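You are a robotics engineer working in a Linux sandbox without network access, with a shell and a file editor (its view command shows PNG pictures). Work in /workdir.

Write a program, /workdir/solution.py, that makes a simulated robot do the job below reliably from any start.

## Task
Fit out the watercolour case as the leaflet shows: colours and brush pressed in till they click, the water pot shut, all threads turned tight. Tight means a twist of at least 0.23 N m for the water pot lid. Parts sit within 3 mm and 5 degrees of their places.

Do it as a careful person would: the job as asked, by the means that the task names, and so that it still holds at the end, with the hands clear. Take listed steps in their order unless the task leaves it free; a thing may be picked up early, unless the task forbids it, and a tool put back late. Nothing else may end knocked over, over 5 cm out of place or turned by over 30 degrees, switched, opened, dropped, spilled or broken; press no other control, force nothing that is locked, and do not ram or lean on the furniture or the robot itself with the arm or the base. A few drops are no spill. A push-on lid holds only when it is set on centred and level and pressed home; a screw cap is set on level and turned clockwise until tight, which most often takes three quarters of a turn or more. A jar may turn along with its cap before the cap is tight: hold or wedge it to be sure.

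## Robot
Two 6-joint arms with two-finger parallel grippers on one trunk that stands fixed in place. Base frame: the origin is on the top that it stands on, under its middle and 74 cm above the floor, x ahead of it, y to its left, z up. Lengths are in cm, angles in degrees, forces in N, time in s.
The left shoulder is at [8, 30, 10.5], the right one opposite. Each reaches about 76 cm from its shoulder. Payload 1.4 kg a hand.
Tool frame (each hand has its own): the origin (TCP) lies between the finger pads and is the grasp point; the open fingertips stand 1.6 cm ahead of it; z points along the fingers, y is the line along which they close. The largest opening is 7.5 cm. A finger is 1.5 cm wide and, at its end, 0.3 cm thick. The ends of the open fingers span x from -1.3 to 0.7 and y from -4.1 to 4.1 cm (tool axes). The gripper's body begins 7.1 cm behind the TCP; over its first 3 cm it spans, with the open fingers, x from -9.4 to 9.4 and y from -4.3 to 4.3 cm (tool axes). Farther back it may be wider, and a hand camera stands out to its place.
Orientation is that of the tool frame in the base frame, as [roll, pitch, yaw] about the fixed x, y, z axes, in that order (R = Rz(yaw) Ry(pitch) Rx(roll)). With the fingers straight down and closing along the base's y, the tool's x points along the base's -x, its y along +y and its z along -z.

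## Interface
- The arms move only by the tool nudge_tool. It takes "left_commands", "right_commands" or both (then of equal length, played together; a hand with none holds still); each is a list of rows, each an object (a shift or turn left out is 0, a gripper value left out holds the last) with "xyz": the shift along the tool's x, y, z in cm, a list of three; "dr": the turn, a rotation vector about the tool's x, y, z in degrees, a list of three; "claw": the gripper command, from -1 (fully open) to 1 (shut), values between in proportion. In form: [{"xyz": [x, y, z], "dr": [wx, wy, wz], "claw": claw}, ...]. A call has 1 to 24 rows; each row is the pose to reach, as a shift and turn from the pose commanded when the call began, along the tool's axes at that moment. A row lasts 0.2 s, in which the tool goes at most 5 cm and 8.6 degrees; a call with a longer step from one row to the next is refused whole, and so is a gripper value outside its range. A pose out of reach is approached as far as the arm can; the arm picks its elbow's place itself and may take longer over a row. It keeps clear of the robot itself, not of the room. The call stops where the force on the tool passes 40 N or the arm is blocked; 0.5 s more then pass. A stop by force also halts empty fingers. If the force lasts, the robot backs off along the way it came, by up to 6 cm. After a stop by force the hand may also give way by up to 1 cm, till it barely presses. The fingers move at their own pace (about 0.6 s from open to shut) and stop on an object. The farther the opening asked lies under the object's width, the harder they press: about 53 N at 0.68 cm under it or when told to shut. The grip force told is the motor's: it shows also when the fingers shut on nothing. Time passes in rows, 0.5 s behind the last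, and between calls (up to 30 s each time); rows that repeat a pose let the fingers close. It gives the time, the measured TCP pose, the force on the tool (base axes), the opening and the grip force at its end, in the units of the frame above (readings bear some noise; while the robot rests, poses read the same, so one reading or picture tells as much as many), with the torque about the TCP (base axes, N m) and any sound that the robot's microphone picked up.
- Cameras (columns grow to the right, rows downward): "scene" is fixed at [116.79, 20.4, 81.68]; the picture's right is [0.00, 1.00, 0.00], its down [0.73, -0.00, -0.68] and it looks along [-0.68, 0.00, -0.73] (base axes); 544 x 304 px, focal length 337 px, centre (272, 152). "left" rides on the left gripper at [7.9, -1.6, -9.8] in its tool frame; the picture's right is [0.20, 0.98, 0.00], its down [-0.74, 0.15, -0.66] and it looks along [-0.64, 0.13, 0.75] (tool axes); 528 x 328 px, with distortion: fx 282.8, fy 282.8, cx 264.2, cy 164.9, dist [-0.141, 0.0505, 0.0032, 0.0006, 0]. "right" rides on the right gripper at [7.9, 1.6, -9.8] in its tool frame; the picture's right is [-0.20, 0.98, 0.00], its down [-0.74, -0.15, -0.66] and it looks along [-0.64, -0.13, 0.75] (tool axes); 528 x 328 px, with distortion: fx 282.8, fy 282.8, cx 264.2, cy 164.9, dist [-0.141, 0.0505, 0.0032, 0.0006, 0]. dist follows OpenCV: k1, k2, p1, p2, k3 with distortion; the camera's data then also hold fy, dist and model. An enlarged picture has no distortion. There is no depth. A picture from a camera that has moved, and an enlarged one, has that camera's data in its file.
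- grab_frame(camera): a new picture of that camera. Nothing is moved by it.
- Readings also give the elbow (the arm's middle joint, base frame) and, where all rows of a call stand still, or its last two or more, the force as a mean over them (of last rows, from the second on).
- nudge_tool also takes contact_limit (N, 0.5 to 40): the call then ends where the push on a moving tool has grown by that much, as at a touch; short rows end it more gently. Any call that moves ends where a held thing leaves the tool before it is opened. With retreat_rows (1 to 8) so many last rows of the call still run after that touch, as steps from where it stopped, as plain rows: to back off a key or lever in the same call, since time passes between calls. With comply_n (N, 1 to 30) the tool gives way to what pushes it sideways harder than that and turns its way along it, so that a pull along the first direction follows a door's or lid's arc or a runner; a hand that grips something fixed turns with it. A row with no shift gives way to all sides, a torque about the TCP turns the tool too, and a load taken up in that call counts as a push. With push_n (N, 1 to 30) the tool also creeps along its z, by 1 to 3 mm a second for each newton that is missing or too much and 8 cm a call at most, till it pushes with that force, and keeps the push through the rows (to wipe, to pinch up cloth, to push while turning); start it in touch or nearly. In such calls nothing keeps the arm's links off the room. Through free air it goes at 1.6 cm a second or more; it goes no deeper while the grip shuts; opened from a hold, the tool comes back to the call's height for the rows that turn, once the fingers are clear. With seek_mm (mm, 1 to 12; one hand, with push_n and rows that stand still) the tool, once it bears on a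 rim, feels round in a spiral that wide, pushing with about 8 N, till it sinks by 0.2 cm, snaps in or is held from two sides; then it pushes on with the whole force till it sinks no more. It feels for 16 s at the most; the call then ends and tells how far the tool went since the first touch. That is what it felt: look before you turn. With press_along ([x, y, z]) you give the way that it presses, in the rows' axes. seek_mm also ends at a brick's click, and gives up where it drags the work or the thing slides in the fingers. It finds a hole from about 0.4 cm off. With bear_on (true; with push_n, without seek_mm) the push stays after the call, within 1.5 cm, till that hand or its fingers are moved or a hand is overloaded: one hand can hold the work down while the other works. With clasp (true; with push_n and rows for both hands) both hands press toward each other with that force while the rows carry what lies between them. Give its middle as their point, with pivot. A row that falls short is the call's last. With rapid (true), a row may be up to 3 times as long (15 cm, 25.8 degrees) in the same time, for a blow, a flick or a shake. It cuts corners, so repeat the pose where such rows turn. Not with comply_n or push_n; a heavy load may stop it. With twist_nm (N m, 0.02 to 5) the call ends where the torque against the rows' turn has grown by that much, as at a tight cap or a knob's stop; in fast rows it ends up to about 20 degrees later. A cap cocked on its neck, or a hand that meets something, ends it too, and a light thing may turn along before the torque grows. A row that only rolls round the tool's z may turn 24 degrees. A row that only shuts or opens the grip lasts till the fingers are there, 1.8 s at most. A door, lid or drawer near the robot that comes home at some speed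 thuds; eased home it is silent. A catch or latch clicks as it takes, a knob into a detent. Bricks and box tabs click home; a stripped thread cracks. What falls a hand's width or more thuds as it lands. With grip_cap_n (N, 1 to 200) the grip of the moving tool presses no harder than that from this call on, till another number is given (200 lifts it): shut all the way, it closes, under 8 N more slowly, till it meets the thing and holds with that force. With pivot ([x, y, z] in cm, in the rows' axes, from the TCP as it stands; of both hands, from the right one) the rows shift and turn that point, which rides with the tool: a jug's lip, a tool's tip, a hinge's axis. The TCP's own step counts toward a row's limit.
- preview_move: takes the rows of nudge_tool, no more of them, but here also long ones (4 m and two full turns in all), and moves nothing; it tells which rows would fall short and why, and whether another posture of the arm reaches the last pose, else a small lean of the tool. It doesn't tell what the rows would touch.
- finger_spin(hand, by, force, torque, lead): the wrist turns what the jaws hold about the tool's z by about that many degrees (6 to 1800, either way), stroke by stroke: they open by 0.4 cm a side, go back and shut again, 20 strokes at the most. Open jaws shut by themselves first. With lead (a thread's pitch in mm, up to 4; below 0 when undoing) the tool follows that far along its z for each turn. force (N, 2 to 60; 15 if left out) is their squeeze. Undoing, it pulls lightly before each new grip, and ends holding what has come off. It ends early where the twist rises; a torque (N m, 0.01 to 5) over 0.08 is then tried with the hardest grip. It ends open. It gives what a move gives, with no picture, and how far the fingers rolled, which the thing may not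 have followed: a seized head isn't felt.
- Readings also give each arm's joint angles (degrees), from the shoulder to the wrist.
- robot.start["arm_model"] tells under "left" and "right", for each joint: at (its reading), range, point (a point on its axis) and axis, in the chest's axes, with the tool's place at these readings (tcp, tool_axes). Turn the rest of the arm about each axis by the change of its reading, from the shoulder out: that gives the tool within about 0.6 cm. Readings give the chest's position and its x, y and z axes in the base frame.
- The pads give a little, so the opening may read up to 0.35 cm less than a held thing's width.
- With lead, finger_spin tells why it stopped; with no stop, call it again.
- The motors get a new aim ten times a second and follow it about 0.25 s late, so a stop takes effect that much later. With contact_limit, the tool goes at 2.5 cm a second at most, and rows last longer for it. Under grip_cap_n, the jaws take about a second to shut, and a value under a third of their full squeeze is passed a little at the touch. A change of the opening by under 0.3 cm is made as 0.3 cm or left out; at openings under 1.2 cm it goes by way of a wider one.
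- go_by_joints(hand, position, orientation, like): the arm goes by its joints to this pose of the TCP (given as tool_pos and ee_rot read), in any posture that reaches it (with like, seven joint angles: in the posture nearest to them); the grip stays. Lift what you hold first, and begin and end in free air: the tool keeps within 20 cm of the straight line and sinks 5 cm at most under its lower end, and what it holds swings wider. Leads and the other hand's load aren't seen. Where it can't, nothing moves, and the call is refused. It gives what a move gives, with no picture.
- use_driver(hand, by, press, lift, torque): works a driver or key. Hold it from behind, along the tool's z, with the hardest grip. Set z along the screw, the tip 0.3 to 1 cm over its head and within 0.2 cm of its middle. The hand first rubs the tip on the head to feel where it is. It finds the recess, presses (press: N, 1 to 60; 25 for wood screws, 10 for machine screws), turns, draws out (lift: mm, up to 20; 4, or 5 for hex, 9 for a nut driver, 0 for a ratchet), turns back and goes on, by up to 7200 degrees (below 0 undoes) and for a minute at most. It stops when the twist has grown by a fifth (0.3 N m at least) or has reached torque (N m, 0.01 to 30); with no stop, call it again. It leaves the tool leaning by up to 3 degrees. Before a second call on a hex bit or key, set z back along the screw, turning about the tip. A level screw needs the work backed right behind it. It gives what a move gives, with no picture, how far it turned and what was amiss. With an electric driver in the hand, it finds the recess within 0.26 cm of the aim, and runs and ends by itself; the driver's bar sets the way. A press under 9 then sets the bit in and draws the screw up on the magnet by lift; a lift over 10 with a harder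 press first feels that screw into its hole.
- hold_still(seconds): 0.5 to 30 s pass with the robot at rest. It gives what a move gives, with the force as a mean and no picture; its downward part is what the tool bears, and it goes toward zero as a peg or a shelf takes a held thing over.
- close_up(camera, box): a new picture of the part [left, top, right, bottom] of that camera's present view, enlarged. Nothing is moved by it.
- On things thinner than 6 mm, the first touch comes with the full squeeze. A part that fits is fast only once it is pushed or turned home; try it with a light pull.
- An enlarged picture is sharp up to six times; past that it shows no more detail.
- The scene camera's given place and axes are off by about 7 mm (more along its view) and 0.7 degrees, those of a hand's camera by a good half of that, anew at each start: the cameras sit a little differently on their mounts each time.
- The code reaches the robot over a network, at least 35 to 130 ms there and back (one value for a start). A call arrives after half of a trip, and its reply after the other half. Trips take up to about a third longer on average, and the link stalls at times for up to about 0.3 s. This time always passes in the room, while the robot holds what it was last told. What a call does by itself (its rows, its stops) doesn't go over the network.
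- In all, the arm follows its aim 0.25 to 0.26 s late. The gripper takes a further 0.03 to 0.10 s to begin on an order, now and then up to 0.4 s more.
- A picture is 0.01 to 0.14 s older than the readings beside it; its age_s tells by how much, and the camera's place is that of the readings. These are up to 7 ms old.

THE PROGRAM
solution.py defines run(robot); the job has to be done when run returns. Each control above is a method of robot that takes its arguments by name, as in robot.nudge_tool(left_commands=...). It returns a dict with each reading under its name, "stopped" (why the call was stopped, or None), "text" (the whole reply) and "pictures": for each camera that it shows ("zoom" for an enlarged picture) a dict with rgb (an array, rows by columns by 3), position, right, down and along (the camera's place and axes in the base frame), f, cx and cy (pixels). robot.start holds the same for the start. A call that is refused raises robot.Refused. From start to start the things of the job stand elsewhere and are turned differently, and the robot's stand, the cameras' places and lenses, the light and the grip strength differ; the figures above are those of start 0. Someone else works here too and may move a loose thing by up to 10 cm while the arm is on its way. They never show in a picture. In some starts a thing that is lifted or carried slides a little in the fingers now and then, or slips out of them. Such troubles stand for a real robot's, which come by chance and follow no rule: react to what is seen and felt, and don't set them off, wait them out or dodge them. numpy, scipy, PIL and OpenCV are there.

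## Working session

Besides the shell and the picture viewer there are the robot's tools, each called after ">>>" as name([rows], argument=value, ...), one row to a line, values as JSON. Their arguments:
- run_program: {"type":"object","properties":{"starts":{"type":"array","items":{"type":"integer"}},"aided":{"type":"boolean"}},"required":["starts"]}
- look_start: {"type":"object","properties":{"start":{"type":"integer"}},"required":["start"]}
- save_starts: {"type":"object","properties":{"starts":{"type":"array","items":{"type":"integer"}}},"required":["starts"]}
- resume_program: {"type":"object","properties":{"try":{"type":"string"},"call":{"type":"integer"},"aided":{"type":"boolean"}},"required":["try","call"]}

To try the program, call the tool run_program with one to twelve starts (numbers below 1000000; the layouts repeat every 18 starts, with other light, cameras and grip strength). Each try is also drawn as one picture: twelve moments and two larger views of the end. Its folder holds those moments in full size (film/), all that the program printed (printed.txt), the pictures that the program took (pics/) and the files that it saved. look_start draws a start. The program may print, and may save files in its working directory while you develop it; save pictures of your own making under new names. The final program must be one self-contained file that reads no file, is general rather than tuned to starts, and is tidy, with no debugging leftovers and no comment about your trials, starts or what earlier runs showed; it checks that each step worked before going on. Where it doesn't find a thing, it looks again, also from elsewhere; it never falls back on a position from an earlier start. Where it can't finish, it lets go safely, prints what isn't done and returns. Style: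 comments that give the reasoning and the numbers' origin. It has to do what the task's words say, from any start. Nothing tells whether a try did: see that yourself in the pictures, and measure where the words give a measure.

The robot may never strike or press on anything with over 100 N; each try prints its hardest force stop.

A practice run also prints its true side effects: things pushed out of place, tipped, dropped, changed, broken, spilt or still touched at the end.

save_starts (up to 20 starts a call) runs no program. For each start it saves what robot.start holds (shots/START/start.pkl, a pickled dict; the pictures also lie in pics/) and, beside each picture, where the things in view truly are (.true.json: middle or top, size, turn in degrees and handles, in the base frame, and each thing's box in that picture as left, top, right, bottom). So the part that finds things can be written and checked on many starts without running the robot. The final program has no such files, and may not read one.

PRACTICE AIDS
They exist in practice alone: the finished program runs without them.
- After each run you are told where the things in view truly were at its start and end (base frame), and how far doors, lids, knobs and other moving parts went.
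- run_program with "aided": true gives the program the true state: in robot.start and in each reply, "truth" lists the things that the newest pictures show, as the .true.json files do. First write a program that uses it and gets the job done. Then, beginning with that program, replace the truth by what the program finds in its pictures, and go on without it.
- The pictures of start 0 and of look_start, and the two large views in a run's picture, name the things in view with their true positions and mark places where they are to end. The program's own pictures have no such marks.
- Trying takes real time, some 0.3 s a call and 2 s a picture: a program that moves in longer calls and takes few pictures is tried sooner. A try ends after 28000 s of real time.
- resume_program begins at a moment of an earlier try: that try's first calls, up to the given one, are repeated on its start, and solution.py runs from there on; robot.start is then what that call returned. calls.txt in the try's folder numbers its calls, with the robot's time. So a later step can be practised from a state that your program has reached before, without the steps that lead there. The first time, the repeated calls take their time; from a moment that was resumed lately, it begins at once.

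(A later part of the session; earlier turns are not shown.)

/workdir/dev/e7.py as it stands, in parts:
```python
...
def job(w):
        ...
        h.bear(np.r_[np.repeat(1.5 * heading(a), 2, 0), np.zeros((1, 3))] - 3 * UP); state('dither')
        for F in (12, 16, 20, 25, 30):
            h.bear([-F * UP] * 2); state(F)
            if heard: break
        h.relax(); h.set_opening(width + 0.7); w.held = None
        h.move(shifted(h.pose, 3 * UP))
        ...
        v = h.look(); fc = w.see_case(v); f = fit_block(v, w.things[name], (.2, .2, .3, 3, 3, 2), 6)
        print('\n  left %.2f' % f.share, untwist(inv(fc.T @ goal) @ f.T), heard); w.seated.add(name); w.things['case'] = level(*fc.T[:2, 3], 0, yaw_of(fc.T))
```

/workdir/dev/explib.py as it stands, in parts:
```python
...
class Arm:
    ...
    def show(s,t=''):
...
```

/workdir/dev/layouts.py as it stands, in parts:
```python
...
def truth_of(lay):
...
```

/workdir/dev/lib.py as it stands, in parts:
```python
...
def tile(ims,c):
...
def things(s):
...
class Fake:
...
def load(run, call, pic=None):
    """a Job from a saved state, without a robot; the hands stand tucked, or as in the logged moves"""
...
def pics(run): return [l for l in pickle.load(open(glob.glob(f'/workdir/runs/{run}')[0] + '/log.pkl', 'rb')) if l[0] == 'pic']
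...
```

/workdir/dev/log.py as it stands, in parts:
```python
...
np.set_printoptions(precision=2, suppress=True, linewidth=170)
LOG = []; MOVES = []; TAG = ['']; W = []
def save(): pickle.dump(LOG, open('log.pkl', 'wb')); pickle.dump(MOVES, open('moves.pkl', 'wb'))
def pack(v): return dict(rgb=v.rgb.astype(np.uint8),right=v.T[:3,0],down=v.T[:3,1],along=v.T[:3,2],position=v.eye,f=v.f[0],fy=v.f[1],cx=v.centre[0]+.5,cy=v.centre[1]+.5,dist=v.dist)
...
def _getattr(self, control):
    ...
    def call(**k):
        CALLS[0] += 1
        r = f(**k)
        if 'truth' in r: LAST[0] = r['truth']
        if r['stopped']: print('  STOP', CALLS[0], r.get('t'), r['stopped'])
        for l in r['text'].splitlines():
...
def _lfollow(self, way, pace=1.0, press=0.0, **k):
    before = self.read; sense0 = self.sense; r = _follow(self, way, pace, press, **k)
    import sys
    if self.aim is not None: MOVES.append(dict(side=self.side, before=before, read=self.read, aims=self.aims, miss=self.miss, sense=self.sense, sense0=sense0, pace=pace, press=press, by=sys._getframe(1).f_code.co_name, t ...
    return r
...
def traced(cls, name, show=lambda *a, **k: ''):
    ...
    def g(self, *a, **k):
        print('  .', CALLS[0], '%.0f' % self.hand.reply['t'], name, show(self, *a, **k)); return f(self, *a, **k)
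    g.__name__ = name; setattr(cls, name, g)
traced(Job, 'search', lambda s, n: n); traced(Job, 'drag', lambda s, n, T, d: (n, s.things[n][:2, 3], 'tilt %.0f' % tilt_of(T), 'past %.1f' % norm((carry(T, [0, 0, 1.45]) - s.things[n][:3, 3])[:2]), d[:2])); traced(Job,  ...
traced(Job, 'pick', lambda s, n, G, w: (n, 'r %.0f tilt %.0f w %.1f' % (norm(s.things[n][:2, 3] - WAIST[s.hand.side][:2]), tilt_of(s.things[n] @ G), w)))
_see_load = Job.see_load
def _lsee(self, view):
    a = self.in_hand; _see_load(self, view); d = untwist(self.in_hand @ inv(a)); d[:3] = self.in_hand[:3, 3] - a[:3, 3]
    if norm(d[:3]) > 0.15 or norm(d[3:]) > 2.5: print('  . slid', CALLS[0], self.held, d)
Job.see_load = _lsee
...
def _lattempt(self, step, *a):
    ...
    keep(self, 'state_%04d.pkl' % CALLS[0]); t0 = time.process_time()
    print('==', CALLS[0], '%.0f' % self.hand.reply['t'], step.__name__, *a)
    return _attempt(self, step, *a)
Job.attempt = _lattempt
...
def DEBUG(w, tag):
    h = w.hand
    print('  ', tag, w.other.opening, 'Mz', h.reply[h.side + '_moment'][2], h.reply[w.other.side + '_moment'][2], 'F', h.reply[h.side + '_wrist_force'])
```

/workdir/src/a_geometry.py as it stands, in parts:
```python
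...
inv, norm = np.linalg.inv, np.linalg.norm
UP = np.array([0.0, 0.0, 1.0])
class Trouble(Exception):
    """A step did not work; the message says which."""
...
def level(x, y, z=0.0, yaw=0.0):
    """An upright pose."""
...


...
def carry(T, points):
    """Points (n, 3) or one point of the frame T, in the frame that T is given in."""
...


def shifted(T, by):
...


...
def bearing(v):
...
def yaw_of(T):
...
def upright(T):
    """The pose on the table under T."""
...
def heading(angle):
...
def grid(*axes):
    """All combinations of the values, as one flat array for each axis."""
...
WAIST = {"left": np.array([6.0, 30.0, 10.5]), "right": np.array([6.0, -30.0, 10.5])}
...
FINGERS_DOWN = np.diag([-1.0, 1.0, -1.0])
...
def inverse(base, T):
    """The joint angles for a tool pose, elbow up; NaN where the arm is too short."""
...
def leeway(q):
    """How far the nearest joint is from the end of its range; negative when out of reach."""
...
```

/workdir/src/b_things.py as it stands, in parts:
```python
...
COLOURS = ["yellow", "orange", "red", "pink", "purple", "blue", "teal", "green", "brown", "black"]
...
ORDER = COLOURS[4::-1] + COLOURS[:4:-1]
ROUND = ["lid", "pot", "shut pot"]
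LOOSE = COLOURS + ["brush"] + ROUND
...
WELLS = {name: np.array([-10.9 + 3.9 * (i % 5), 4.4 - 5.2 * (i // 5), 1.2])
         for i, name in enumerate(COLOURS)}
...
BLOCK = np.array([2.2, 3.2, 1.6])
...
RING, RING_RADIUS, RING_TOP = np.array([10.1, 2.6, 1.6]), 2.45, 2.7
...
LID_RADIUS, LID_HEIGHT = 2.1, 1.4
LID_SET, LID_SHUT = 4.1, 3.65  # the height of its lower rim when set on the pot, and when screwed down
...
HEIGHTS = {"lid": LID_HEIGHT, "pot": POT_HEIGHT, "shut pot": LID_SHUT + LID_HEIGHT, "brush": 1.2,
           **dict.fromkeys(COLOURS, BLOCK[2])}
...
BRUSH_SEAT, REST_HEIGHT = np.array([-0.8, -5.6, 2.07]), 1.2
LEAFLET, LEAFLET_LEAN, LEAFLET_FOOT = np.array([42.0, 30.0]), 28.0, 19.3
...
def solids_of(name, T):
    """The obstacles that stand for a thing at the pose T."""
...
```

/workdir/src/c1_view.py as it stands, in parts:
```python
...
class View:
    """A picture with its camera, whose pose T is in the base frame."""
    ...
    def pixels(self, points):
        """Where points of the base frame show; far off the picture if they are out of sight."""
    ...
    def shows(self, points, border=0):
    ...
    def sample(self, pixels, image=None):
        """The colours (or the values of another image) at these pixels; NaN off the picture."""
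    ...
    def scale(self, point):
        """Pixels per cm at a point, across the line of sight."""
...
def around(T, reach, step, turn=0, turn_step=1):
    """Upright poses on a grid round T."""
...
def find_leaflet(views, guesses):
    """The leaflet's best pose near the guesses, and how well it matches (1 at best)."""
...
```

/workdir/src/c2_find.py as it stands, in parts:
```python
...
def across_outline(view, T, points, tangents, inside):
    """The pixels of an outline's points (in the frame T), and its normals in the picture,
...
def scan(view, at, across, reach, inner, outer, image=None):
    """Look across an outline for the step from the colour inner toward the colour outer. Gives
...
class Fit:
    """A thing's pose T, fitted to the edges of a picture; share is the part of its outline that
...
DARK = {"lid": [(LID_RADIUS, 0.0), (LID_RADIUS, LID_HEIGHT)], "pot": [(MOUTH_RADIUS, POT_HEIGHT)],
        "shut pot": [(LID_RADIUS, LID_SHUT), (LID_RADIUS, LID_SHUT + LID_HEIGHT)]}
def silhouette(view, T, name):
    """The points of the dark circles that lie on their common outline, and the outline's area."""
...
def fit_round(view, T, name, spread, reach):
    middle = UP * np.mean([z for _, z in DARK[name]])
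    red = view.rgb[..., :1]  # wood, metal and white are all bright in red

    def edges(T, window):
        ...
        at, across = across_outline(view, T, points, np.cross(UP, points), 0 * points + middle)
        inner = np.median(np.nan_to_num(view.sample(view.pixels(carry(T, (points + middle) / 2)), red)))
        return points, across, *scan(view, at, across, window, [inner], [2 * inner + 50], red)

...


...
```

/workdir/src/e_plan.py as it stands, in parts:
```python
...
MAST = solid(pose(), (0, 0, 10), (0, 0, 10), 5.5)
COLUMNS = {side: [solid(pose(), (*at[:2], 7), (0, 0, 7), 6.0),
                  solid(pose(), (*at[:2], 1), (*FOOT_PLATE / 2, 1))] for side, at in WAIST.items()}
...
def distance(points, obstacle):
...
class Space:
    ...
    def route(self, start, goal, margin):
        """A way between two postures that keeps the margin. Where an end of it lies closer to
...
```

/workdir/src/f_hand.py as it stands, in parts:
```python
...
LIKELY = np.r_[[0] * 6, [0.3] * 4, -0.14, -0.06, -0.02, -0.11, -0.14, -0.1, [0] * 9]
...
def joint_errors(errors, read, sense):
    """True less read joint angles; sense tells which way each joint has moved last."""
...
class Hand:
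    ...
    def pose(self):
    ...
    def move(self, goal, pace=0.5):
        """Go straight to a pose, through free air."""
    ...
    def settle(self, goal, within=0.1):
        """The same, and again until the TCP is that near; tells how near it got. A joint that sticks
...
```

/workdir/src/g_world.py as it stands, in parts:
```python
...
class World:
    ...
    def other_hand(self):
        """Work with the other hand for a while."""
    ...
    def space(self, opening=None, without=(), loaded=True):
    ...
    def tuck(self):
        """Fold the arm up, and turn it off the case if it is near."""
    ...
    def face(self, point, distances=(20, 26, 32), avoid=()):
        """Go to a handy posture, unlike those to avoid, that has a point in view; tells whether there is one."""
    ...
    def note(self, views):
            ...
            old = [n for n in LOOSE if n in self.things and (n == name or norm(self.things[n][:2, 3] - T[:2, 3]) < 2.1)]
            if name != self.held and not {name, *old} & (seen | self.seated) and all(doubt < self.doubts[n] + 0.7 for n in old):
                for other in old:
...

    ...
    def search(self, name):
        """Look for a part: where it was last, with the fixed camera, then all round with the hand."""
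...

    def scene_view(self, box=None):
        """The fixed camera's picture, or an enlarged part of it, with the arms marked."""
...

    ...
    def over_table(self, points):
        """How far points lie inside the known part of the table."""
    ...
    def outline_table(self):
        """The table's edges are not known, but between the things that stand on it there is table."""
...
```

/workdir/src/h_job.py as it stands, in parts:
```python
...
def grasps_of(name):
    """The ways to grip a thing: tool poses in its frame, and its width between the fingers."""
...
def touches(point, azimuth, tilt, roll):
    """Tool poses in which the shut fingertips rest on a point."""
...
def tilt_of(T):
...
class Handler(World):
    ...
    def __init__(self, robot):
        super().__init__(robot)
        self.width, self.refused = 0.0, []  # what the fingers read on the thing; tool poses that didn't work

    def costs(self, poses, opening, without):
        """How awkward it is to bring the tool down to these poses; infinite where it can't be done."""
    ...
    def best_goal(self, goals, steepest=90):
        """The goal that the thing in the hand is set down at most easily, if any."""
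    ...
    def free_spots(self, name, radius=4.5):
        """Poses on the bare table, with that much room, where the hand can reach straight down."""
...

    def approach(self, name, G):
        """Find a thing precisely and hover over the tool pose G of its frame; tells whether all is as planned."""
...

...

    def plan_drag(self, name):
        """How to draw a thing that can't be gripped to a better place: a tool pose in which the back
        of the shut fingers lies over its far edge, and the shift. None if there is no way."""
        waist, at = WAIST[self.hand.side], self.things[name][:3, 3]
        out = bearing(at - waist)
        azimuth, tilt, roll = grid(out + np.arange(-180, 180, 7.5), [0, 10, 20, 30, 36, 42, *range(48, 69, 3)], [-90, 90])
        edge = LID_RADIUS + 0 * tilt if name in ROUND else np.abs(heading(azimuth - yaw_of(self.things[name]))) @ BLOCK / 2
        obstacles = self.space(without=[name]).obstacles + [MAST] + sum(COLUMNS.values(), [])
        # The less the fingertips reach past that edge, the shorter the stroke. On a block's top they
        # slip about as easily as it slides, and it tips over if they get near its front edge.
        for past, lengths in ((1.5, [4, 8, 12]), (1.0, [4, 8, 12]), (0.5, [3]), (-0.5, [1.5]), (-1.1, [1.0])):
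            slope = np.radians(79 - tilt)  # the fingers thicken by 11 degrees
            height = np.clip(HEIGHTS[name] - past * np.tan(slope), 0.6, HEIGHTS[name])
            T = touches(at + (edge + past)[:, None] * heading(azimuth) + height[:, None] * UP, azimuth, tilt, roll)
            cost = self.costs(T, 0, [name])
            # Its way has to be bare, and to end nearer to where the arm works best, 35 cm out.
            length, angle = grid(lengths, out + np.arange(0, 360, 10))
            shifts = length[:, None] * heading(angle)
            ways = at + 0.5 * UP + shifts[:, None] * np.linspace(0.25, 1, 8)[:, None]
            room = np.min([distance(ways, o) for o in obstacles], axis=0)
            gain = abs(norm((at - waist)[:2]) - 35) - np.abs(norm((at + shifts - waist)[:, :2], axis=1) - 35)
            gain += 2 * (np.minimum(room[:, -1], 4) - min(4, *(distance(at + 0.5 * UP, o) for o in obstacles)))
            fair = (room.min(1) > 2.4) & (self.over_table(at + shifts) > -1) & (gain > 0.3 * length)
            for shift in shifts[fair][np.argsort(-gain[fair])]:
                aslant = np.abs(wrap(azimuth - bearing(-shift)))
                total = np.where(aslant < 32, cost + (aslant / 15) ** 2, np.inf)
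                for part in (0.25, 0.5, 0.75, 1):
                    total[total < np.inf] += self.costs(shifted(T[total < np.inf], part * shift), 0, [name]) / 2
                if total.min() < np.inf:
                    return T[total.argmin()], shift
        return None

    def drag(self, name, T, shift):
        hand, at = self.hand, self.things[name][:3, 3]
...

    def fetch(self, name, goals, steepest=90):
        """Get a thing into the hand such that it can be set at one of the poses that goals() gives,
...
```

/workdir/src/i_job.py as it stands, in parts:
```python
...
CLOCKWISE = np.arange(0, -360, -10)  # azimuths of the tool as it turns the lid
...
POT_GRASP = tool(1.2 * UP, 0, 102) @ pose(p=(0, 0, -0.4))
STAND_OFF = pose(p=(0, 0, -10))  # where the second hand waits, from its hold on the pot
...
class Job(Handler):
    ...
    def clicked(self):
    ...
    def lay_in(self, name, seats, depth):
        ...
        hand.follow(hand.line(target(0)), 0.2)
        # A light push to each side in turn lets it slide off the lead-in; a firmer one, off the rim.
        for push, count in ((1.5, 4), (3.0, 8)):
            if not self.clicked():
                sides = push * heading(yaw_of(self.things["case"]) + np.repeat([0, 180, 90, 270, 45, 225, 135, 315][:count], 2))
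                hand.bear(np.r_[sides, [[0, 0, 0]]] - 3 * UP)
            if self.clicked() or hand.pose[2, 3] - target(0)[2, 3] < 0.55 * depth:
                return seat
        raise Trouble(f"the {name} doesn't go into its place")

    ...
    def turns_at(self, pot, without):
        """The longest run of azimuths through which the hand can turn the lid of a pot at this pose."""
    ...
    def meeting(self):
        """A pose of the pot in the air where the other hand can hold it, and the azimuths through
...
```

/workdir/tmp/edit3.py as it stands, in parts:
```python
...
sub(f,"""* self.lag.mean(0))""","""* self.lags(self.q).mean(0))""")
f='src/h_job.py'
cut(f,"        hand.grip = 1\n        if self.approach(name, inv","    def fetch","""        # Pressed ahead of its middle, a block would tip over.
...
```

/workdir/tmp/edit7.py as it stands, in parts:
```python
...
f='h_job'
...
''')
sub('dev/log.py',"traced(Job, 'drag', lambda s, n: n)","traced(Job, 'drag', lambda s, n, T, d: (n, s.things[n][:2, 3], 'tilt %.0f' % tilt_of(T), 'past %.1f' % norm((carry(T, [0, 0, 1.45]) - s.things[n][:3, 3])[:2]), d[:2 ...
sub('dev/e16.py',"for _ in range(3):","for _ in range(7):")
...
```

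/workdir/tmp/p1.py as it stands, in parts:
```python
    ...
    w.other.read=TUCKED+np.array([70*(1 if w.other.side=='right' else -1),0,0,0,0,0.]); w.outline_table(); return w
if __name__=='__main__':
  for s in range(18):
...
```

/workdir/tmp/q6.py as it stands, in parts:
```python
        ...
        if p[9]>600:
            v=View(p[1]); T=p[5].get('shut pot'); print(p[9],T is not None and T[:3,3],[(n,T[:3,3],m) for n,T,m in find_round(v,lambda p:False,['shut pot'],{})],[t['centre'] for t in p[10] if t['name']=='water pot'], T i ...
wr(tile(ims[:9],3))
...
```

View /workdir/tmp/a.png

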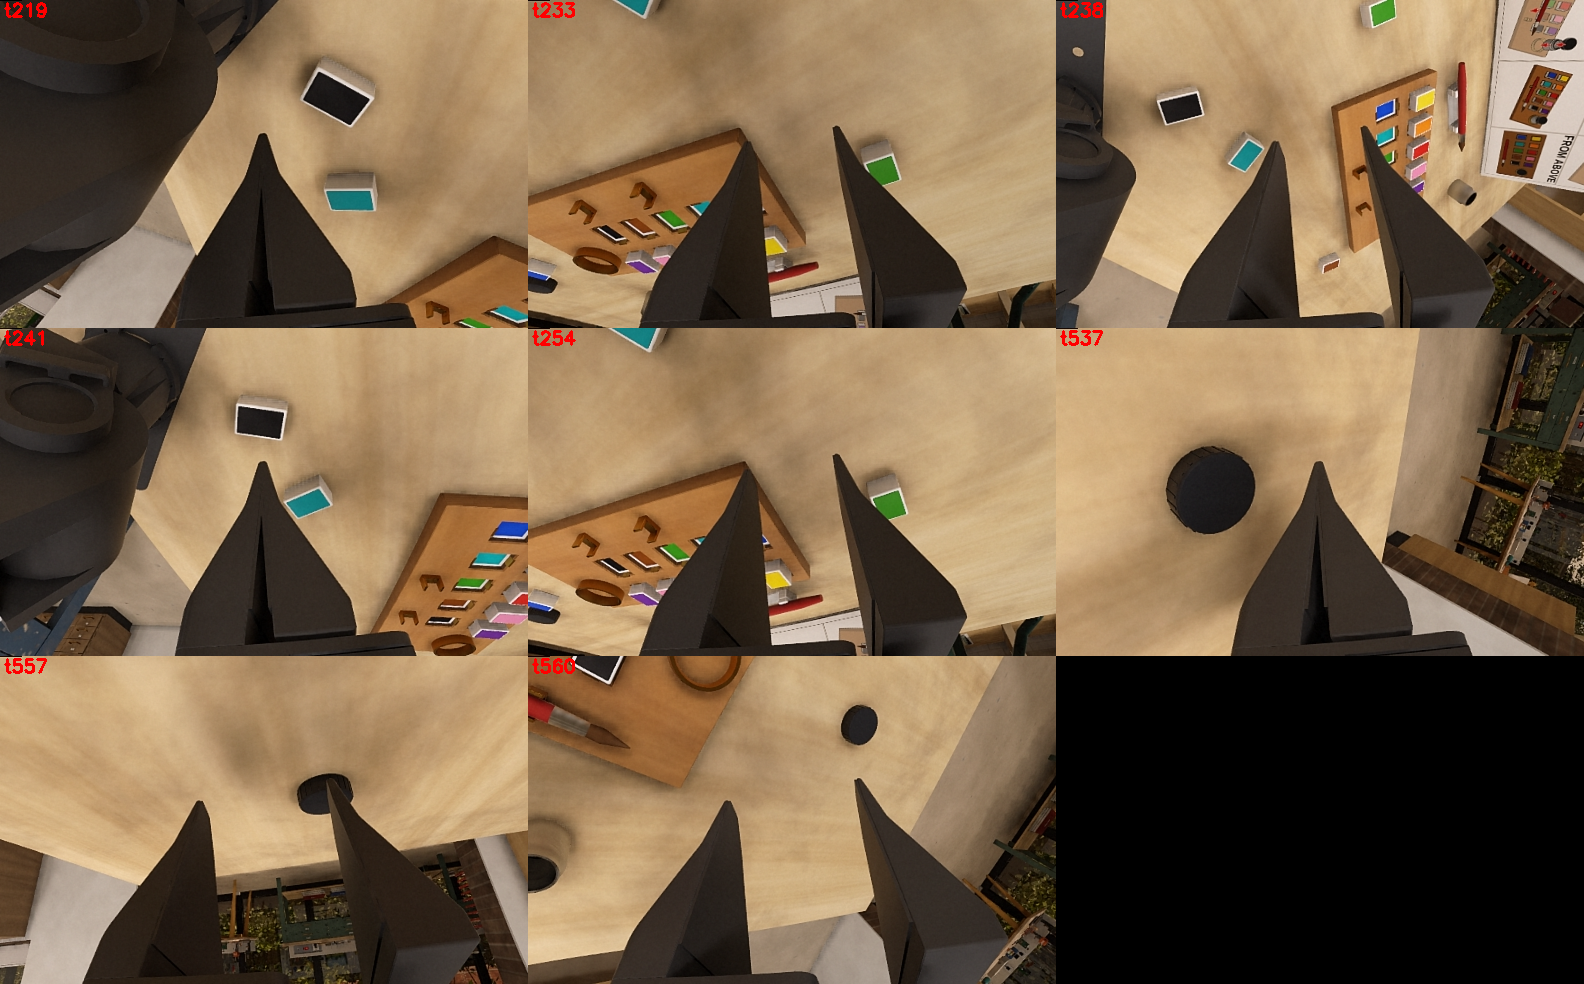

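```bash
cd /workdir && cat > tmp/ed1.py <<'E'
from dev.ed import *
sub('g_world','self.doubts[n] + 0.7','self.doubts.get(n, 9) + 0.7')
cut('h_job','    def plan_drag(self, name):','    def drag(self','''    def plan_drag(self, name):
        """How to draw a thing that can't be gripped to a better place: a tool pose in which the back
        of the shut fingers lies over its far edge, and the shift. None if there is no way."""
        waist, at = WAIST[self.hand.side], self.things[name][:3, 3]
        obstacles = self.space(without=[name]).obstacles + [MAST] + sum(COLUMNS.values(), [])
        aslant, tilt, roll = grid(np.arange(-30, 31, 7.5), [0, 10, 20, 30, 36, 42, *range(48, 69, 3)], [-90, 90])
        slope = np.tan(np.radians(79 - tilt))  # of their back: the fingers thicken by 11 degrees
        # The less the fingertips reach past that edge, the shorter the stroke. On a block's top they
        # slip about as easily as it slides, and it tips over if they get near its front edge.
        for past, lengths in ((1.5, [4, 8, 12]), (1.0, [4, 8, 12]), (0.5, [3]), (-0.5, [1.5]), (-1.1, [1.0])):
            sink = np.clip(past * slope, 0, HEIGHTS[name] - 0.6)
            # Its way has to be bare, and to end nearer to where the arm works best, 35 cm out.
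            length, angle = grid(lengths, bearing(at - waist) + np.arange(0, 360, 10))
            shifts = -length[:, None] * heading(angle)
            ways = at + 0.5 * UP + shifts[:, None] * np.linspace(0.25, 1, 8)[:, None]
            room = np.min([distance(ways, o) for o in obstacles], axis=0)
            gain = abs(norm((at - waist)[:2]) - 35) - np.abs(norm((at + shifts - waist)[:, :2], axis=1) - 35)
            gain += 2 * (np.minimum(room[:, -1], 4) - min(4, *(distance(at + 0.5 * UP, o) for o in obstacles)))
            fair = (room.min(1) > 2.4) & (self.over_table(at + shifts) > -1) & (gain > 0.3 * length)
            for k in np.flatnonzero(fair)[np.argsort(-gain[fair])]:
                # The point that will meet the edge lies in line with the thing's middle.
                edge = LID_RADIUS if name in ROUND else np.abs(heading(angle[k] - yaw_of(self.things[name]))) @ BLOCK / 2
                meets = at + HEIGHTS[name] * UP + np.outer(edge + past - sink / slope, heading(angle[k]))
                tips = meets + sink[:, None] * (heading(angle[k] + aslant) / slope[:, None] - UP)
                T = touches(tips, angle[k] + aslant, tilt, roll)
                cost = self.costs(T, 0, [name]) + (aslant / 15) ** 2
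                for part in (0.25, 0.5, 0.75, 1):
                    cost[cost < np.inf] += self.costs(shifted(T[cost < np.inf], part * shifts[k]), 0, [name]) / 2
                if cost.min() < np.inf:
                    return T[cost.argmin()], shifts[k]
        return None

''')
cut('h_job','    def fetch(self',None,'') if False else None
s=open('src/h_job.py').read()
s=s[:s.index('    def fetch(self')]+'''    def within_reach(self, name, without=()):
        """Whether a thing could be gripped or drawn if those others were not there."""
        things, self.things = self.things, {n: T for n, T in self.things.items() if n not in without}
        try:
            return bool(self.plan(name, self.free_spots(name)) or name != "brush" and self.plan_drag(name))
        finally:
            self.things = things

    def ease_leaflet_back(self):
        """Slide the leaflet's near end back, by the foot of its board. It turns about a point some
        8 cm past its middle, so 7 cm there turn it by 15 degrees and shift its middle by 2 cm."""
        hand, leaflet = self.hand, self.things["leaflet"]
        end = np.sign(carry(inv(leaflet), WAIST[hand.side])[0])
        inset, aslant, tilt, roll = grid([2, 4, 6], np.arange(-90, 91, 15), [0, 10, 20, 30], [-90, 0, 90, 180])
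        starts = np.c_[end * (LEAFLET[0] / 2 - inset), 0 * inset - 2.6, 0 * inset + 1]
        T, shift = leaflet @ touches(starts, 90 + aslant, tilt, roll), 10 * leaflet[:3, 1]
        cost = self.costs(T, 0, []) + self.costs(shifted(T, shift), 0, ["leaflet"]) + 0.3 * inset
        hand.grip = 1
        if cost.min() == np.inf or not self.hover(T[cost.argmin()]):
            raise Trouble("the leaflet is in the way")
        hand.settle(T[cost.argmin()], 0.3)
        self.leaflet_moved = True
        self.things["leaflet"] = leaflet @ level(-8 * end, 0, 0, 15 * end) @ level(8 * end, 0)
        hand.move(shifted(T[cost.argmin()], shift), 0.2)
        hand.move(shifted(hand.pose, self.RISE * UP - 0.4 * shift))
        self.see_leaflet()

    def make_room(self, name):
        """Clear away one thing that keeps the hand from this one; tells whether there was any."""
        at = self.things[name][:3, 3]
        near = {n: norm(T[:3, 3] - at) for n, T in self.things.items() if n in LOOSE and n not in {name, *self.seated}}
        near = sorted((n for n in near if near[n] < 20), key=near.get)
        if not self.within_reach(name, near):
            if self.leaflet_moved or not self.within_reach(name, near + ["leaflet"]):
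                return False
            self.ease_leaflet_back()
            return True
        movable = [n for n in near if n != "brush" and self.within_reach(n)]
        if not movable:
            return False
        other = next((n for n in movable if self.within_reach(name, [n])), movable[0])

        def spots():
            spots = self.free_spots(other)
            return spots[norm(spots[:, :3, 3] - at, axis=1) > min(15, norm(spots[:, :3, 3] - at, axis=1).max() - 1)]

        self.fetch(other, spots)
        self.set_down(spots())
        return True

    def fetch(self, name, goals, steepest=90):
        """Get a thing into the hand such that it can be set at one of the poses that goals() gives,
        by way of the table if need be; gives that goal's number."""
        regrips = 0
        for _ in range(14):
            if self.held:
                k = self.best_goal(goals(), steepest) if self.held == name else None
                if k is not None:
                    return k
                if (regrips := regrips + 1) > 3:
                    break
                self.set_down(self.free_spots(self.held))
            if name not in self.things:
                self.search(name)
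            plan = self.plan(name, goals(), steepest) or self.plan(name, self.free_spots(name))
            if plan:
                self.pick(name, *plan)
            elif name != "brush" and (plan := self.plan_drag(name)):
                self.drag(name, *plan)
            elif (not self.face(self.things[name][:3, 3]) or self.refind(name)) and not self.make_room(name):
                break
        raise Trouble(f"the {name} can't be taken")
'''
open('src/h_job.py','w').write(s)
sub('h_job',"tool poses that didn't work\n","tool poses that didn't work\n        self.leaflet_moved = False\n")
sub('g_world','''    def scene_view(self''','''    def see_leaflet(self):
        """Find the leaflet anew, with the hand's camera and the fixed one."""
        views = []
        if self.face(carry(self.things["leaflet"], [0, 4, 8]), (32, 40)):
            views.append(self.hand.look())
        leaflet, match = find_leaflet(views + [self.scene_view()], around(self.things["leaflet"], 6, 1, 15, 3))
        if match > 0.4:
            self.things["leaflet"] = leaflet

    def scene_view(self''')
E
./py tmp/ed1.py; cat > dev/dry.py <<'E'
# planner-only runs: things are teleported, ways are planned but nothing is seen or felt
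from dev.lib import *
class Dry(Job):
    def say(self,*a): self.log.append(' '.join(str(x) for x in a))
    def goto(self,T): self.travel(inverse(self.hand.base,T))
    def travel(self,q,margin=2.0):
        if leeway(q)<0: raise Trouble('reach')
        way=self.space().route(self.hand.q,q,margin); self.put(q)
    def put(self,q):
        h=self.hand; h.read=q-joint_errors(h.errors,q,h.sense)
    def hover(self,T): self.goto(shifted(T,self.RISE*UP)); return True
    def refind(self,name): return True
    def look(self): self.seen=set()
    def see_leaflet(self): self.say('LEAFLET', self.face(carry(self.things["leaflet"], [0, 4, 8]), (32, 40)))
    def pick(self,name,G,width):
        self.hand.opening=width+self.OPEN
        if not self.approach(name,G): raise Trouble('approach')
        if tilt_of(self.things[name]@G)>31: self.say(name,'t%.0f'%tilt_of(self.things[name]@G))
        del self.things[name]; self.held,self.in_hand=name,inv(G); self.hand.opening=self.width=width
    def set_down(self,spots):
        k=self.best_goal(shifted(spots,0.4*UP))
        if k is None: raise Trouble('no spot')
        self.hover(spots[k]@inv(self.in_hand)); self.say('down',self.held); self.things[self.held]=spots[k]; self.held=None
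    def drag(self,name,T,shift):
        self.hand.opening=0
        if not self.approach(name,inv(self.things[name])@T): raise Trouble('approach')
        self.say('drag',name,'r%.0f t%.0f L%.0f'%(norm(self.things[name][:2,3]-WAIST[self.hand.side][:2]),tilt_of(T),norm(shift)))
        self.things[name]=shifted(self.things[name],shift); self.put(inverse(self.hand.base,shifted(T,shift+4*UP)))
    def place(self,name,seats):
        G,widths=grasps_of(name)
        possible=self.costs((self.things["case"]@seats[:2,None]@G).reshape(-1,4,4),widths.min()+self.RELEASE,[name])<np.inf
        if not possible.any(): raise Trouble('place out of reach')
        steepest=max(np.resize(tilt_of(G),len(possible))[possible].min()+11,31)
        seat=seats[self.fetch(name,lambda:self.things['case']@seats,steepest)]
        self.hover(self.things['case']@seat@inv(self.in_hand)); self.things[name]=self.things['case']@seat; self.held=None; self.seated.add(name)
    def lid(self):
        def turns(pot): return self.turns_at(level(*pot[:2,3]),['pot','lid'])
        if len(turns(self.things['pot']))<14:
            spots=self.free_spots('pot').reshape(-1,12,4,4); room=np.array([len(turns(s[0])) for s in spots]); spots=spots[room>=min(room.max(),16)].reshape(-1,4,4)
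            self.fetch('pot',lambda:spots); self.set_down(spots)
        self.fetch('lid',lambda:level(*self.things['pot'][:2,3],LID_SET,CLOCKWISE[::3]),1)
        self.in_hand=self.in_hand@level(0,0,0,yaw_of(inv(self.in_hand)@pose(FINGERS_DOWN)))
        az=turns(self.things['pot'])[1:-1]; self.say('turns',len(az))
        self.goto(level(*self.things['pot'][:2,3],11.5,az[0])@inv(self.in_hand)); del self.things['pot']
        self.held,self.in_hand='shut pot',self.in_hand@level(0,0,-LID_SHUT)
        pot,az=self.meeting()
        with self.other_hand(): self.goto(pot@POT_GRASP@STAND_OFF)
        self.goto(pot@level(0,0,0,az[0])@inv(self.in_hand))
        with self.other_hand(): self.tuck()
        self.set_down(self.free_spots('shut pot')); self.place('shut pot',level(*RING,np.arange(0,360,30)))
def world(s,P=None):
    w=Dry(Fake(s)); P=P or truth_of(LAYOUTS[s]); P.setdefault('rest',upright(P['brush'])); w.things=P; w.log=[]
    w.hand,w.other=sorted(w.hands.values(),key=lambda h:norm(P['case'][:3,3]-WAIST[h.side]))
    for h in w.hands.values():
        h.errors=LIKELY.copy(); h.sense=np.zeros(6)
        h.settle=lambda T,within=0,h=h: (w.put(inverse(h.base,T)),0)[1]; h.move=h.settle
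    w.outline_table()
    with w.other_hand(): w.tuck()
    return w
def play(w):
    ok=True
    for name in ORDER+['brush','lid']:
        try:
            if name=='lid': w.lid()
            else: w.place(name,level(*BRUSH_SEAT)[None] if name=='brush' else level(*WELLS[name],np.array([0,180])))
        except Trouble as t: w.say('FAIL',name,t); w.held=None; ok=False
    return ok
if __name__=='__main__':
    for s in map(int,sys.argv[1:]):
        t=time.time(); w=world(s); play(w); print(s,'; '.join(w.log),'(%.0fs)'%(time.time()-t),flush=True)
E
(./py dev/dry.py 0 2 5 8 9 12 15 6 7 > tmp/d1.txt 2>&1 &) ; ./py dev/dry.py 1 3 4 10 11 13 14 16 17; sleep 20; cat tmp/d1.txt
```

```text
1 drag black r9 t30 L12; pot t40; down pot; lid t45; down lid; turns 23; down shut pot (1s)
3 drag blue r71 t57 L12; blue t35; down pot; lid t45; down lid; turns 22; down shut pot (1s)
4 drag blue r68 t51 L12; pot t35; down pot; lid t45; down lid; turns 23; down shut pot (1s)
10 turns 23; down shut pot (1s)
11 blue t50; down blue; pot t35; down pot; drag lid r66 t48 L12; down lid; turns 23; down shut pot (1s)
13 blue t50; down blue; pot t35; down pot; lid t45; down lid; turns 23; down shut pot (1s)
14 drag blue r71 t60 L12; blue t40; down blue; pot t50; down pot; lid t35; down lid; turns 23; down shut pot (1s)
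16 blue t45; down blue; down pot; drag lid r66 t48 L12; down lid; turns 23; down shut pot (2s)
17 drag blue r72 t60 L12; blue t40; down blue; down pot; lid t40; down lid; turns 23; down shut pot (1s)
0 drag pink r64 t42 L8; pink t35; brown t40; down brown; drag blue r76 t66 L1; drag blue r74 t66 L8; drag blue r69 t54 L12; down pot; lid t40; down lid; turns 22; down shut pot (3s)
2 drag pink r68 t60 L3; drag pink r65 t51 L4; drag pink r61 t36 L4; pink t35; brown t40; down brown; LEAFLET True; drag blue r71 t63 L4; drag blue r68 t48 L12; pot t40; down pot; drag lid r66 t48 L12; down lid; turns 23; down shut pot (4s)
5 drag pink r66 t51 L12; pink t40; down pink; brown t35; drag blue r70 t54 L12; blue t40; down blue; down pot; lid t35; down lid; turns 22; down shut pot (1s)
8 drag pink r64 t42 L12; brown t40; down brown; drag blue r68 t48 L12; blue t40; down blue; down pot; lid t40; down lid; turns 23; down shut pot (2s)
9 LEAFLET True; pink t45; down pink; drag blue r73 t66 L12; blue t40; down blue; down pot; lid t40; down lid; turns 23; down shut pot (5s)
12 drag pink r68 t48 L12; drag brown r66 t42 L12; drag blue r76 t66 L2; drag blue r75 t66 L3; drag blue r73 t66 L12; blue t40; down blue; down pot; drag lid r66 t48 L12; down lid; turns 22; down shut pot (3s)
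15 drag pink r65 t48 L12; pink t35; drag brown r58 t42 L12; LEAFLET True; drag blue r68 t48 L12; down pot; lid t45; down lid; turns 23; down shut pot (6s)
6 drag black r32 t30 L4; turns 23; down shut pot (1s)
7 drag yellow r26 t42 L4; turns 23; down shut pot (1s)
```

```bash
cd /workdir && cat > dev/dry2.py <<'E'
from dev.dry import *
def pts(n,T):
    if n=='case': return carry(T,np.array(grid(np.linspace(-13.5,13.5,19),np.linspace(-7.5,7.5,11),[0.5])).T)
    if n=='brush': return carry(T,np.array(grid(np.linspace(-8,9,12),[-1,1],[0.5])).T)
    return T[:3,3]+np.r_[2*heading(np.arange(0,360,45)),[[0,0,0]]]+0.5*UP
def moved(seed):
    rng=np.random.default_rng(seed); s=seed%18; P=truth_of(LAYOUTS[s]); P.setdefault('rest',upright(P['brush']))
    while True:
        n=rng.choice(COLOURS+['case']*5+['pot','lid']*2); d=rng.uniform(3,10)*heading(rng.uniform(0,360)); T=shifted(P[n],d)@level(0,0,0,rng.uniform(-10,10))
        obs=[o for m,Q in P.items() if m!=n for o in solids_of(m,Q)]+[MAST]+sum(COLUMNS.values(),[])
        if min(distance(pts(n,T),o).min() for o in obs)>0.5 and T[0,3]>4: P[n]=T; return s,P,n,d
if __name__=='__main__':
  bad=0;N=0
  for seed in (range(int(sys.argv[1]),int(sys.argv[2])) if len(sys.argv)==3 else map(int,sys.argv[2:])):
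    s,P,n,d=moved(seed); t=time.time()
    try: w=world(s,P); ok=play(w)
    except Trouble as e: ok=False; w.log=[str(e)]
    N+=1
    if not ok: bad+=1; print(seed,'L',s,n,d[:2].round(0),'r%.0f'%norm((truth_of(LAYOUTS[s])[n][:3,3]+d-WAIST[w.hand.side])[:2]),'; '.join(l for l in w.log if 'FAIL' in l)[:200],'(%.0fs)'%(time.time()-t),flush=True)
  print('bad',bad,'of',N)
E
(timeout 500 ./py dev/dry2.py 0 108 > tmp/d1.txt 2>&1 &) ; cat > tmp/q8.py <<'E'
from dev.lib import *
D=[]
for r in ('038_start1','039_start19','039_start24','037_start0','037_start4','027_start40','027_start41','027_start42'):
    for p in pics(r):
        if not p[5] or not p[10] or p[4]=='survey' : continue
        v=None
        for n in ROUND:
            if n in p[5] and p[8]!=n:
                v=v or View(p[1]); T=p[5][n]
                if v.shows(carry(T,UP*HEIGHTS[n]),40) and norm(v.eye-T[:3,3])<24 and v.pixels(carry(T,UP*HEIGHTS[n]))[1]<125: D.append((r,p[9],n,p[1],T))
pickle.dump(D,open('tmp/round.pkl','wb'))
for n in ROUND:
    print(n,' '.join('%s:%.2f'%(r[-2:],fit_round(View(pic),T,n,(1,1,.1,.3,.3,6),10).share) for r,t,m,pic,T in D if m==n))
E
./py tmp/q8.py
```

```text
lid t1:0.00 t1:0.87 t1:0.71 19:1.00 19:1.00 19:0.00 19:0.92 19:0.89 24:0.89 40:0.95 40:0.00 40:0.97 40:0.79 41:0.55 41:0.71 41:0.00 41:0.00 41:0.00 41:0.71 41:0.00 41:0.50 41:0.00 41:0.16 41:0.66 41:0.47 41:0.00 41:0.58 41:0.00 41:0.55 41:0.00 41:0.95 41:0.00 41:0.82 42:0.84
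pot t1:0.94 t1:0.97 t1:0.36 19:0.94 19:0.33 24:0.86 24:0.33 40:0.89 40:0.83 40:0.97 40:0.94 40:0.92 40:0.92 40:0.31 41:0.00 41:0.42 41:0.39 41:0.00 41:0.00 41:0.00 41:0.92 41:0.94 41:0.81
shut pot t1:0.61 t1:0.61 t1:0.66 t1:0.63 t1:0.63 t1:0.66 t1:0.61 t1:0.63 t1:0.63 t1:0.63 t1:0.63 t1:0.63 t1:0.63 t1:0.63 t1:0.58 t1:0.61 t1:0.61 t1:0.63 t1:0.66 t1:0.63 t1:0.66 t1:0.66 t1:0.63 t1:0.61 t1:0.63 t1:0.63 t1:0.63 t1:0.63 t1:0.63 t1:0.63 t1:0.63 t1:0.63 t1:0.63 t1:0.63 t1:0.63 t1:0.61 t1:0.63 t1:0.66 t1:0.66 t1:0.58 19:0.87 24:0.58 24:0.55 24:0.58 24:0.58 24:0.61
```

```bash
cd /workdir && cat > tmp/q9.py <<'E'
from dev.lib import *
D=pickle.load(open('tmp/round.pkl','rb'))
S=[d for d in D if d[2]=='shut pot']; Ld=[d for d in D if d[2]=='lid']
ims=[]
for r,t,n,pic,T in [S[0],S[40],S[41],Ld[1],Ld[8],Ld[14]]:
    v=View(pic); f=fit_round(v,T,n,(1,1,.1,.3,.3,6),10)
    c=v.pixels(carry(f.T,UP*HEIGHTS[n]*0.85)).astype(int); k=4
    im=cv2.resize(v.rgb,None,fx=k,fy=k,interpolation=cv2.INTER_CUBIC); im=255*(np.clip(im,0,255)/255)**0.6
    pts=silhouette(v,f.T,n)[0]
    for p,a in zip(v.pixels(carry(f.T,pts)),list(f.agree)+[0]*9): cv2.circle(im,((p+.5)*k).astype(int).tolist(),2,(0,255,0) if a else (255,0,0),-1)
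    im=np.pad(im,((240,240),(240,240),(0,0)))[c[1]*k+20:c[1]*k+460,c[0]*k+20:c[0]*k+460]; ims.append(im); print(r,t,n,f.share,f.T[:3,3])
wr(tile(ims,3))
E
./py tmp/q9.py; cat tmp/d1.txt
```

```text
038_start1 339.7 shut pot 0.6052631578947368 [16.93 -7.78  0.02]
039_start19 712.5 shut pot 0.868421052631579 [ 25.17 -14.04   0.01]
039_start24 674.2 shut pot 0.5789473684210527 [12.   -5.84 -0.  ]
038_start1 168.1 lid 0.868421052631579 [ 61.32 -48.9   -0.04]
039_start24 557.3 lid 0.8947368421052632 [ 32.42 -47.06   0.03]
027_start41 91.5 lid 0.7105263157894737 [68.49 41.13  0.15]
```

View /workdir/tmp/a.png

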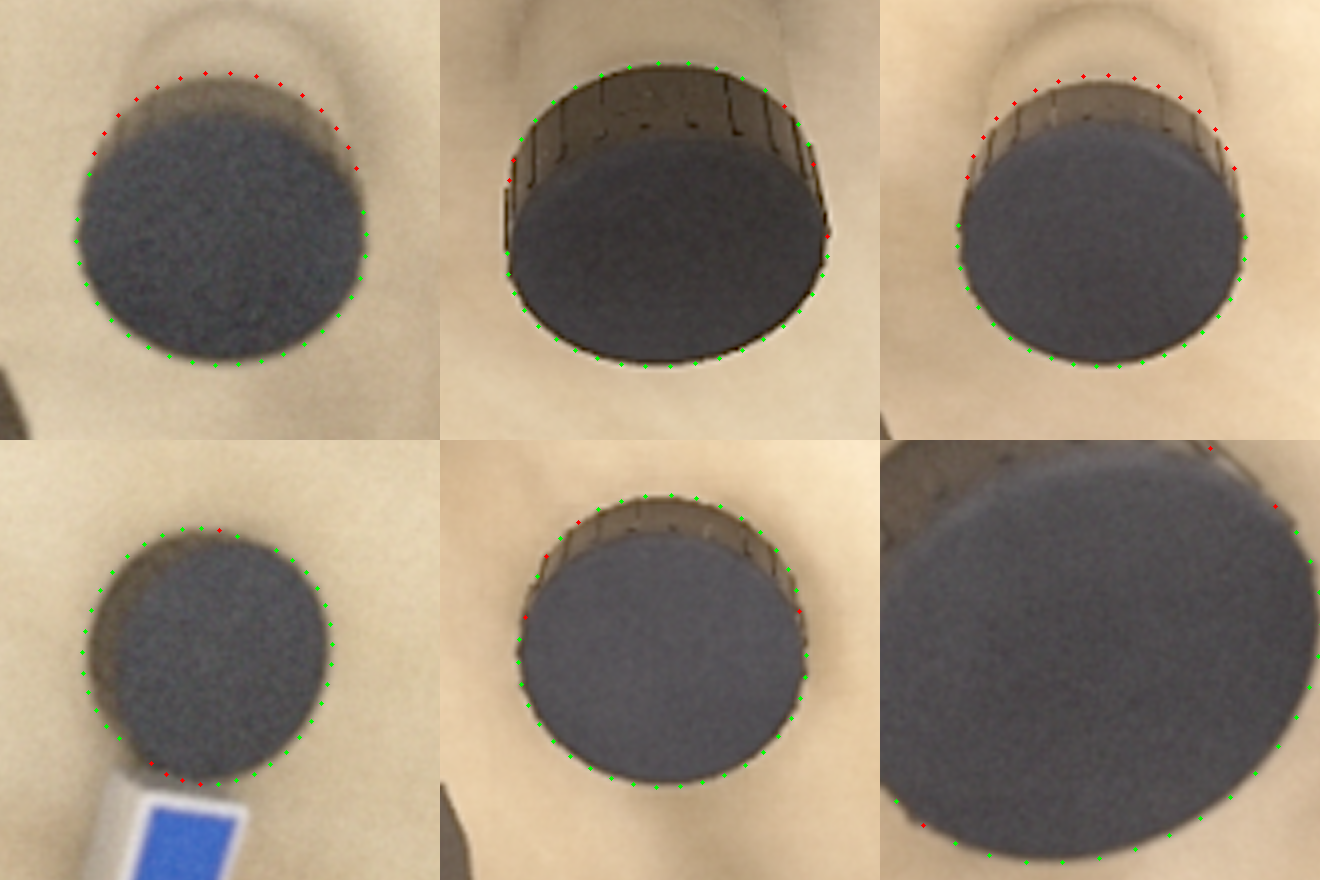

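```bash
cd /workdir && cat > tmp/q9.py <<'E'
from dev.lib import *
D=pickle.load(open('tmp/round.pkl','rb'))
def fr(view,T,name,spread,reach,mode):
    middle = UP * np.mean([z for _, z in DARK[name]])
    img={'r':view.rgb[...,:1],'g':view.rgb[...,1:2],'b':view.rgb[...,2:],'m':view.rgb.mean(2,keepdims=True)}[mode[0]]
    def edges(T, window):
        points = silhouette(view, T, name)[0]
        at, across = across_outline(view, T, points, np.cross(UP, points), 0 * points + middle)
        inner = np.median(np.nan_to_num(view.sample(view.pixels(carry(T, (points + middle) / 2)), img)))
        return points, across, *scan(view, at, across, window, [inner], [mode[1] * inner + mode[2]], img)
    return Fit(view, T, edges, spread, reach, max(0.13 * view.scale(T[:3, 3]) * (name == "pot"), 1))
S=[d for d in D if d[2]=='shut pot']; S=S[:3]+S[40:]
for mode in (('r',2,50),('g',2,40),('b',1.6,30),('b',1.3,35),('m',1.8,40)):
    for n,X in (('lid',[d for d in D if d[2]=='lid']),('shut',S),('pot',[d for d in D if d[2]=='pot'])):
        print(mode,n,' '.join('%2.0f'%min(99,100*fr(View(pic),T,m,(1,1,.1,.3,.3,6),10,mode).share) for r,t,m,pic,T in X))
E
./py tmp/q9.py; cat tmp/d1.txt
```

```text
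('r', 2, 50) lid  0 87 71 99 99  0 92 89 89 95  0 97 79 55 71  0  0  0 71  0 50  0 16 66 47  0 58  0 55  0 95  0 82 84
('r', 2, 50) shut 61 61 66 87 58 55 58 58 61
('r', 2, 50) pot 94 97 36 94 33 86 33 89 83 97 94 92 92 31  0 42 39  0  0  0 92 94 81
('g', 2, 40) lid  0 87 87 99 99  0 92 89 95 92  0 97 89 55 79  0  0  0 79  0 42  0 21 76 45  0 58  0 58  0 95  0 79 87
('g', 2, 40) shut 66 63 84 87 74 79 74 74 79
('g', 2, 40) pot 97 97 36 94 25 86 28 92 83 97 89 92 89 33  0 42 39  0  0  0 92 94 81
('b', 1.6, 30) lid  0 84 95 66 61  0 95 89 92 71  0 87 89 61 79  0  0  0 84  0 55  0 21 82 39  0 63  0 63  0 89  0 63 87
('b', 1.6, 30) shut 92 95 95 95 84 89 87 84 89
('b', 1.6, 30) pot 97 89 39 94 25 56 28 94 97 97 83 92 89 33  0 50  0  0  0  0 83 75 58
('b', 1.3, 35) lid  0 84 95 66 58  0 95 89 92 71  0 87 89 58 79  0  0  0 87  0 47  0 21 82 42  0 63  0 63  0 76  0 61 87
('b', 1.3, 35) shut 92 95 92 95 79 89 85 84 87
('b', 1.3, 35) pot 97 89 39 94 33 56 25 94 97 97 86 92 89 33  0 50  0  0  0  0 75 69 56
('m', 1.8, 40) lid  0 87 84 99 99  0 92 89 95 92  0 97 89 55 79  0  0  0 79  0 47  0 24 74 45  0 58  0 58  0 95  0 79 87
('m', 1.8, 40) shut 66 63 79 87 74 79 74 74 79
('m', 1.8, 40) pot 94 94 39 94 28 81 36 92 81 94 89 92 89 33  0 44 39  0  0  0 92 86 83
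```

```bash
cd /workdir && cat > tmp/ed1.py <<'E'
from dev.ed import *
sub('c2_find','''    red = view.rgb[..., :1]  # wood, metal and white are all bright in red
''','''    # The lid's side mirrors the table. Against the pot it is dark only in blue, in which the shade on the table is dark too.
    image, gain, step = (view.rgb[..., 2:], 1.6, 30) if name == "shut pot" else (view.rgb[..., 1:2], 2, 40)
''')
sub('c2_find','''(points + middle) / 2)), red)))
        return points, across, *scan(view, at, across, window, [inner], [2 * inner + 50], red)''','''(points + middle) / 2)), image)))
        return points, across, *scan(view, at, across, window, [inner], [gain * inner + step], image)''')
sub('i_job','''        # A light push to each side in turn lets it slide off the lead-in; a firmer one, off the rim.
        for push, count in ((1.5, 4), (3.0, 8)):
            if not self.clicked():
                sides = push * heading(yaw_of(self.things["case"]) + np.repeat([0, 180, 90, 270, 45, 225, 135, 315][:count], 2))
''','''        # A light push to each side in turn lets it slide off the lead-in; a firmer one, off the rim.
        # Nothing guides the brush lengthwise, so that is only pushed across.
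        for push, count in ((1.5, 4), (3.0, 8)):
            if not self.clicked():
                angles = [90, 270] if name == "brush" else [0, 180, 90, 270, 45, 225, 135, 315][:count]
                sides = push * heading(yaw_of(self.things["case"]) + np.repeat(angles, 2))
''')
E
./py tmp/ed1.py; sleep 100; cat tmp/d1.txt; ps aux | grep dry2 | head -3
```

```text
18 L 0 lid [-2.  8.] r64 FAIL lid the lid can't be taken (7s)
20 L 2 blue [5. 3.] r77 FAIL blue the blue can't be taken (5s)
54 L 0 blue [6. 3.] r82 FAIL blue the blue can't be taken (4s)
agent     7069  0.0  0.0   7696  3292 ?        S    23:31   0:00 timeout 500 ./py dev/dry2.py 0 108
agent     7145  0.0  0.0   4320  2652 ?        S    23:34   0:00 grep dry2
```

```bash
cd /workdir && cat > tmp/ed1.py <<'E'
from dev.ed import *
sub('dev/log.py',"        if r['stopped']: print","        s = W[0].hand.side if W else 'left'\n        TEXT.append((CALLS[0], control, r.get('t'), [l for l in r['text'].splitlines() if l.startswith('heard')], r.get(s + '_tool_pos'), r.get(s + '_wrist_force'), r.get(s + '_gripper_width'), W and W[0].hand.pose[:3, 3], sys._getframe(2).f_code.co_name))\n        if r['stopped']: print")
sub('dev/log.py',"LOG = []; MOVES","import sys\nTEXT = []; LOG = []; MOVES")
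sub('dev/log.py',"def save(): ","def save(): pickle.dump(TEXT, open('text.pkl', 'wb')); ")
sub('dev/log.py',"traced(Job, 'press_on_top');","traced(Job, 'press_on_top'); traced(Job, 'make_room', lambda s, n: n); traced(Job, 'ease_leaflet_back');")
sub('dev/log.py',"norm(d[:3]) > 0.15 or norm(d[3:]) > 2.5","norm(d[:3]) > 0.3 or norm(d[3:]) > 3.5")
sub('dev/log.py',"    print('==', CALLS[0]","    print('\\n==' if not a else ' ==', CALLS[0]")
sub('dev/log.py',"step.__name__, *a)\n    return","*(a or [step.__name__]), end='')\n    return")
sub('dev/log.py',"print('  .', CALLS[0], '%.0f' % self.hand.reply['t'], name, show(self, *a, **k))","print(' .', CALLS[0], name, show(self, *a, **k), end='')")
sub('dev/log.py',"lambda s, n, G, w: (n, 'r %.0f tilt %.0f w %.1f' % (norm(s.things[n][:2, 3] - WAIST[s.hand.side][:2]), tilt_of(s.things[n] @ G), w))","lambda s, n, G, w: 'r%.0f t%.0f' % (norm(s.things[n][:2, 3] - WAIST[s.hand.side][:2]), tilt_of(s.things[n] @ G))")
sub('dev/log.py',"lambda s, n, T, d: (n, s.things[n][:2, 3], 'tilt %.0f' % tilt_of(T), 'past %.1f' % norm((carry(T, [0, 0, 1.45]) - s.things[n][:3, 3])[:2]), d[:2])","lambda s, n, T, d: '%s %s t%.0f %s' % (n, s.things[n][:2, 3].round(), tilt_of(T), d[:2].round())")
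cut('dev/log.py',"    print('  ', tag, w.other","\n\0","    print(' ', '%.2f' % tag[1], end='')\n") if False else None
s=open('dev/log.py').read(); s=s[:s.index("    print('  ', tag, w.other")]+"    print(' %.2f' % tag[1], end='')\n"; open('dev/log.py','w').write(s)
E
./py tmp/ed1.py; ./mk dev/log.py; ./py -c "import ast;ast.parse(open('solution.py').read())"; cat tmp/d1.txt
```

```text
18 L 0 lid [-2.  8.] r64 FAIL lid the lid can't be taken (7s)
20 L 2 blue [5. 3.] r77 FAIL blue the blue can't be taken (5s)
54 L 0 blue [6. 3.] r82 FAIL blue the blue can't be taken (4s)
```

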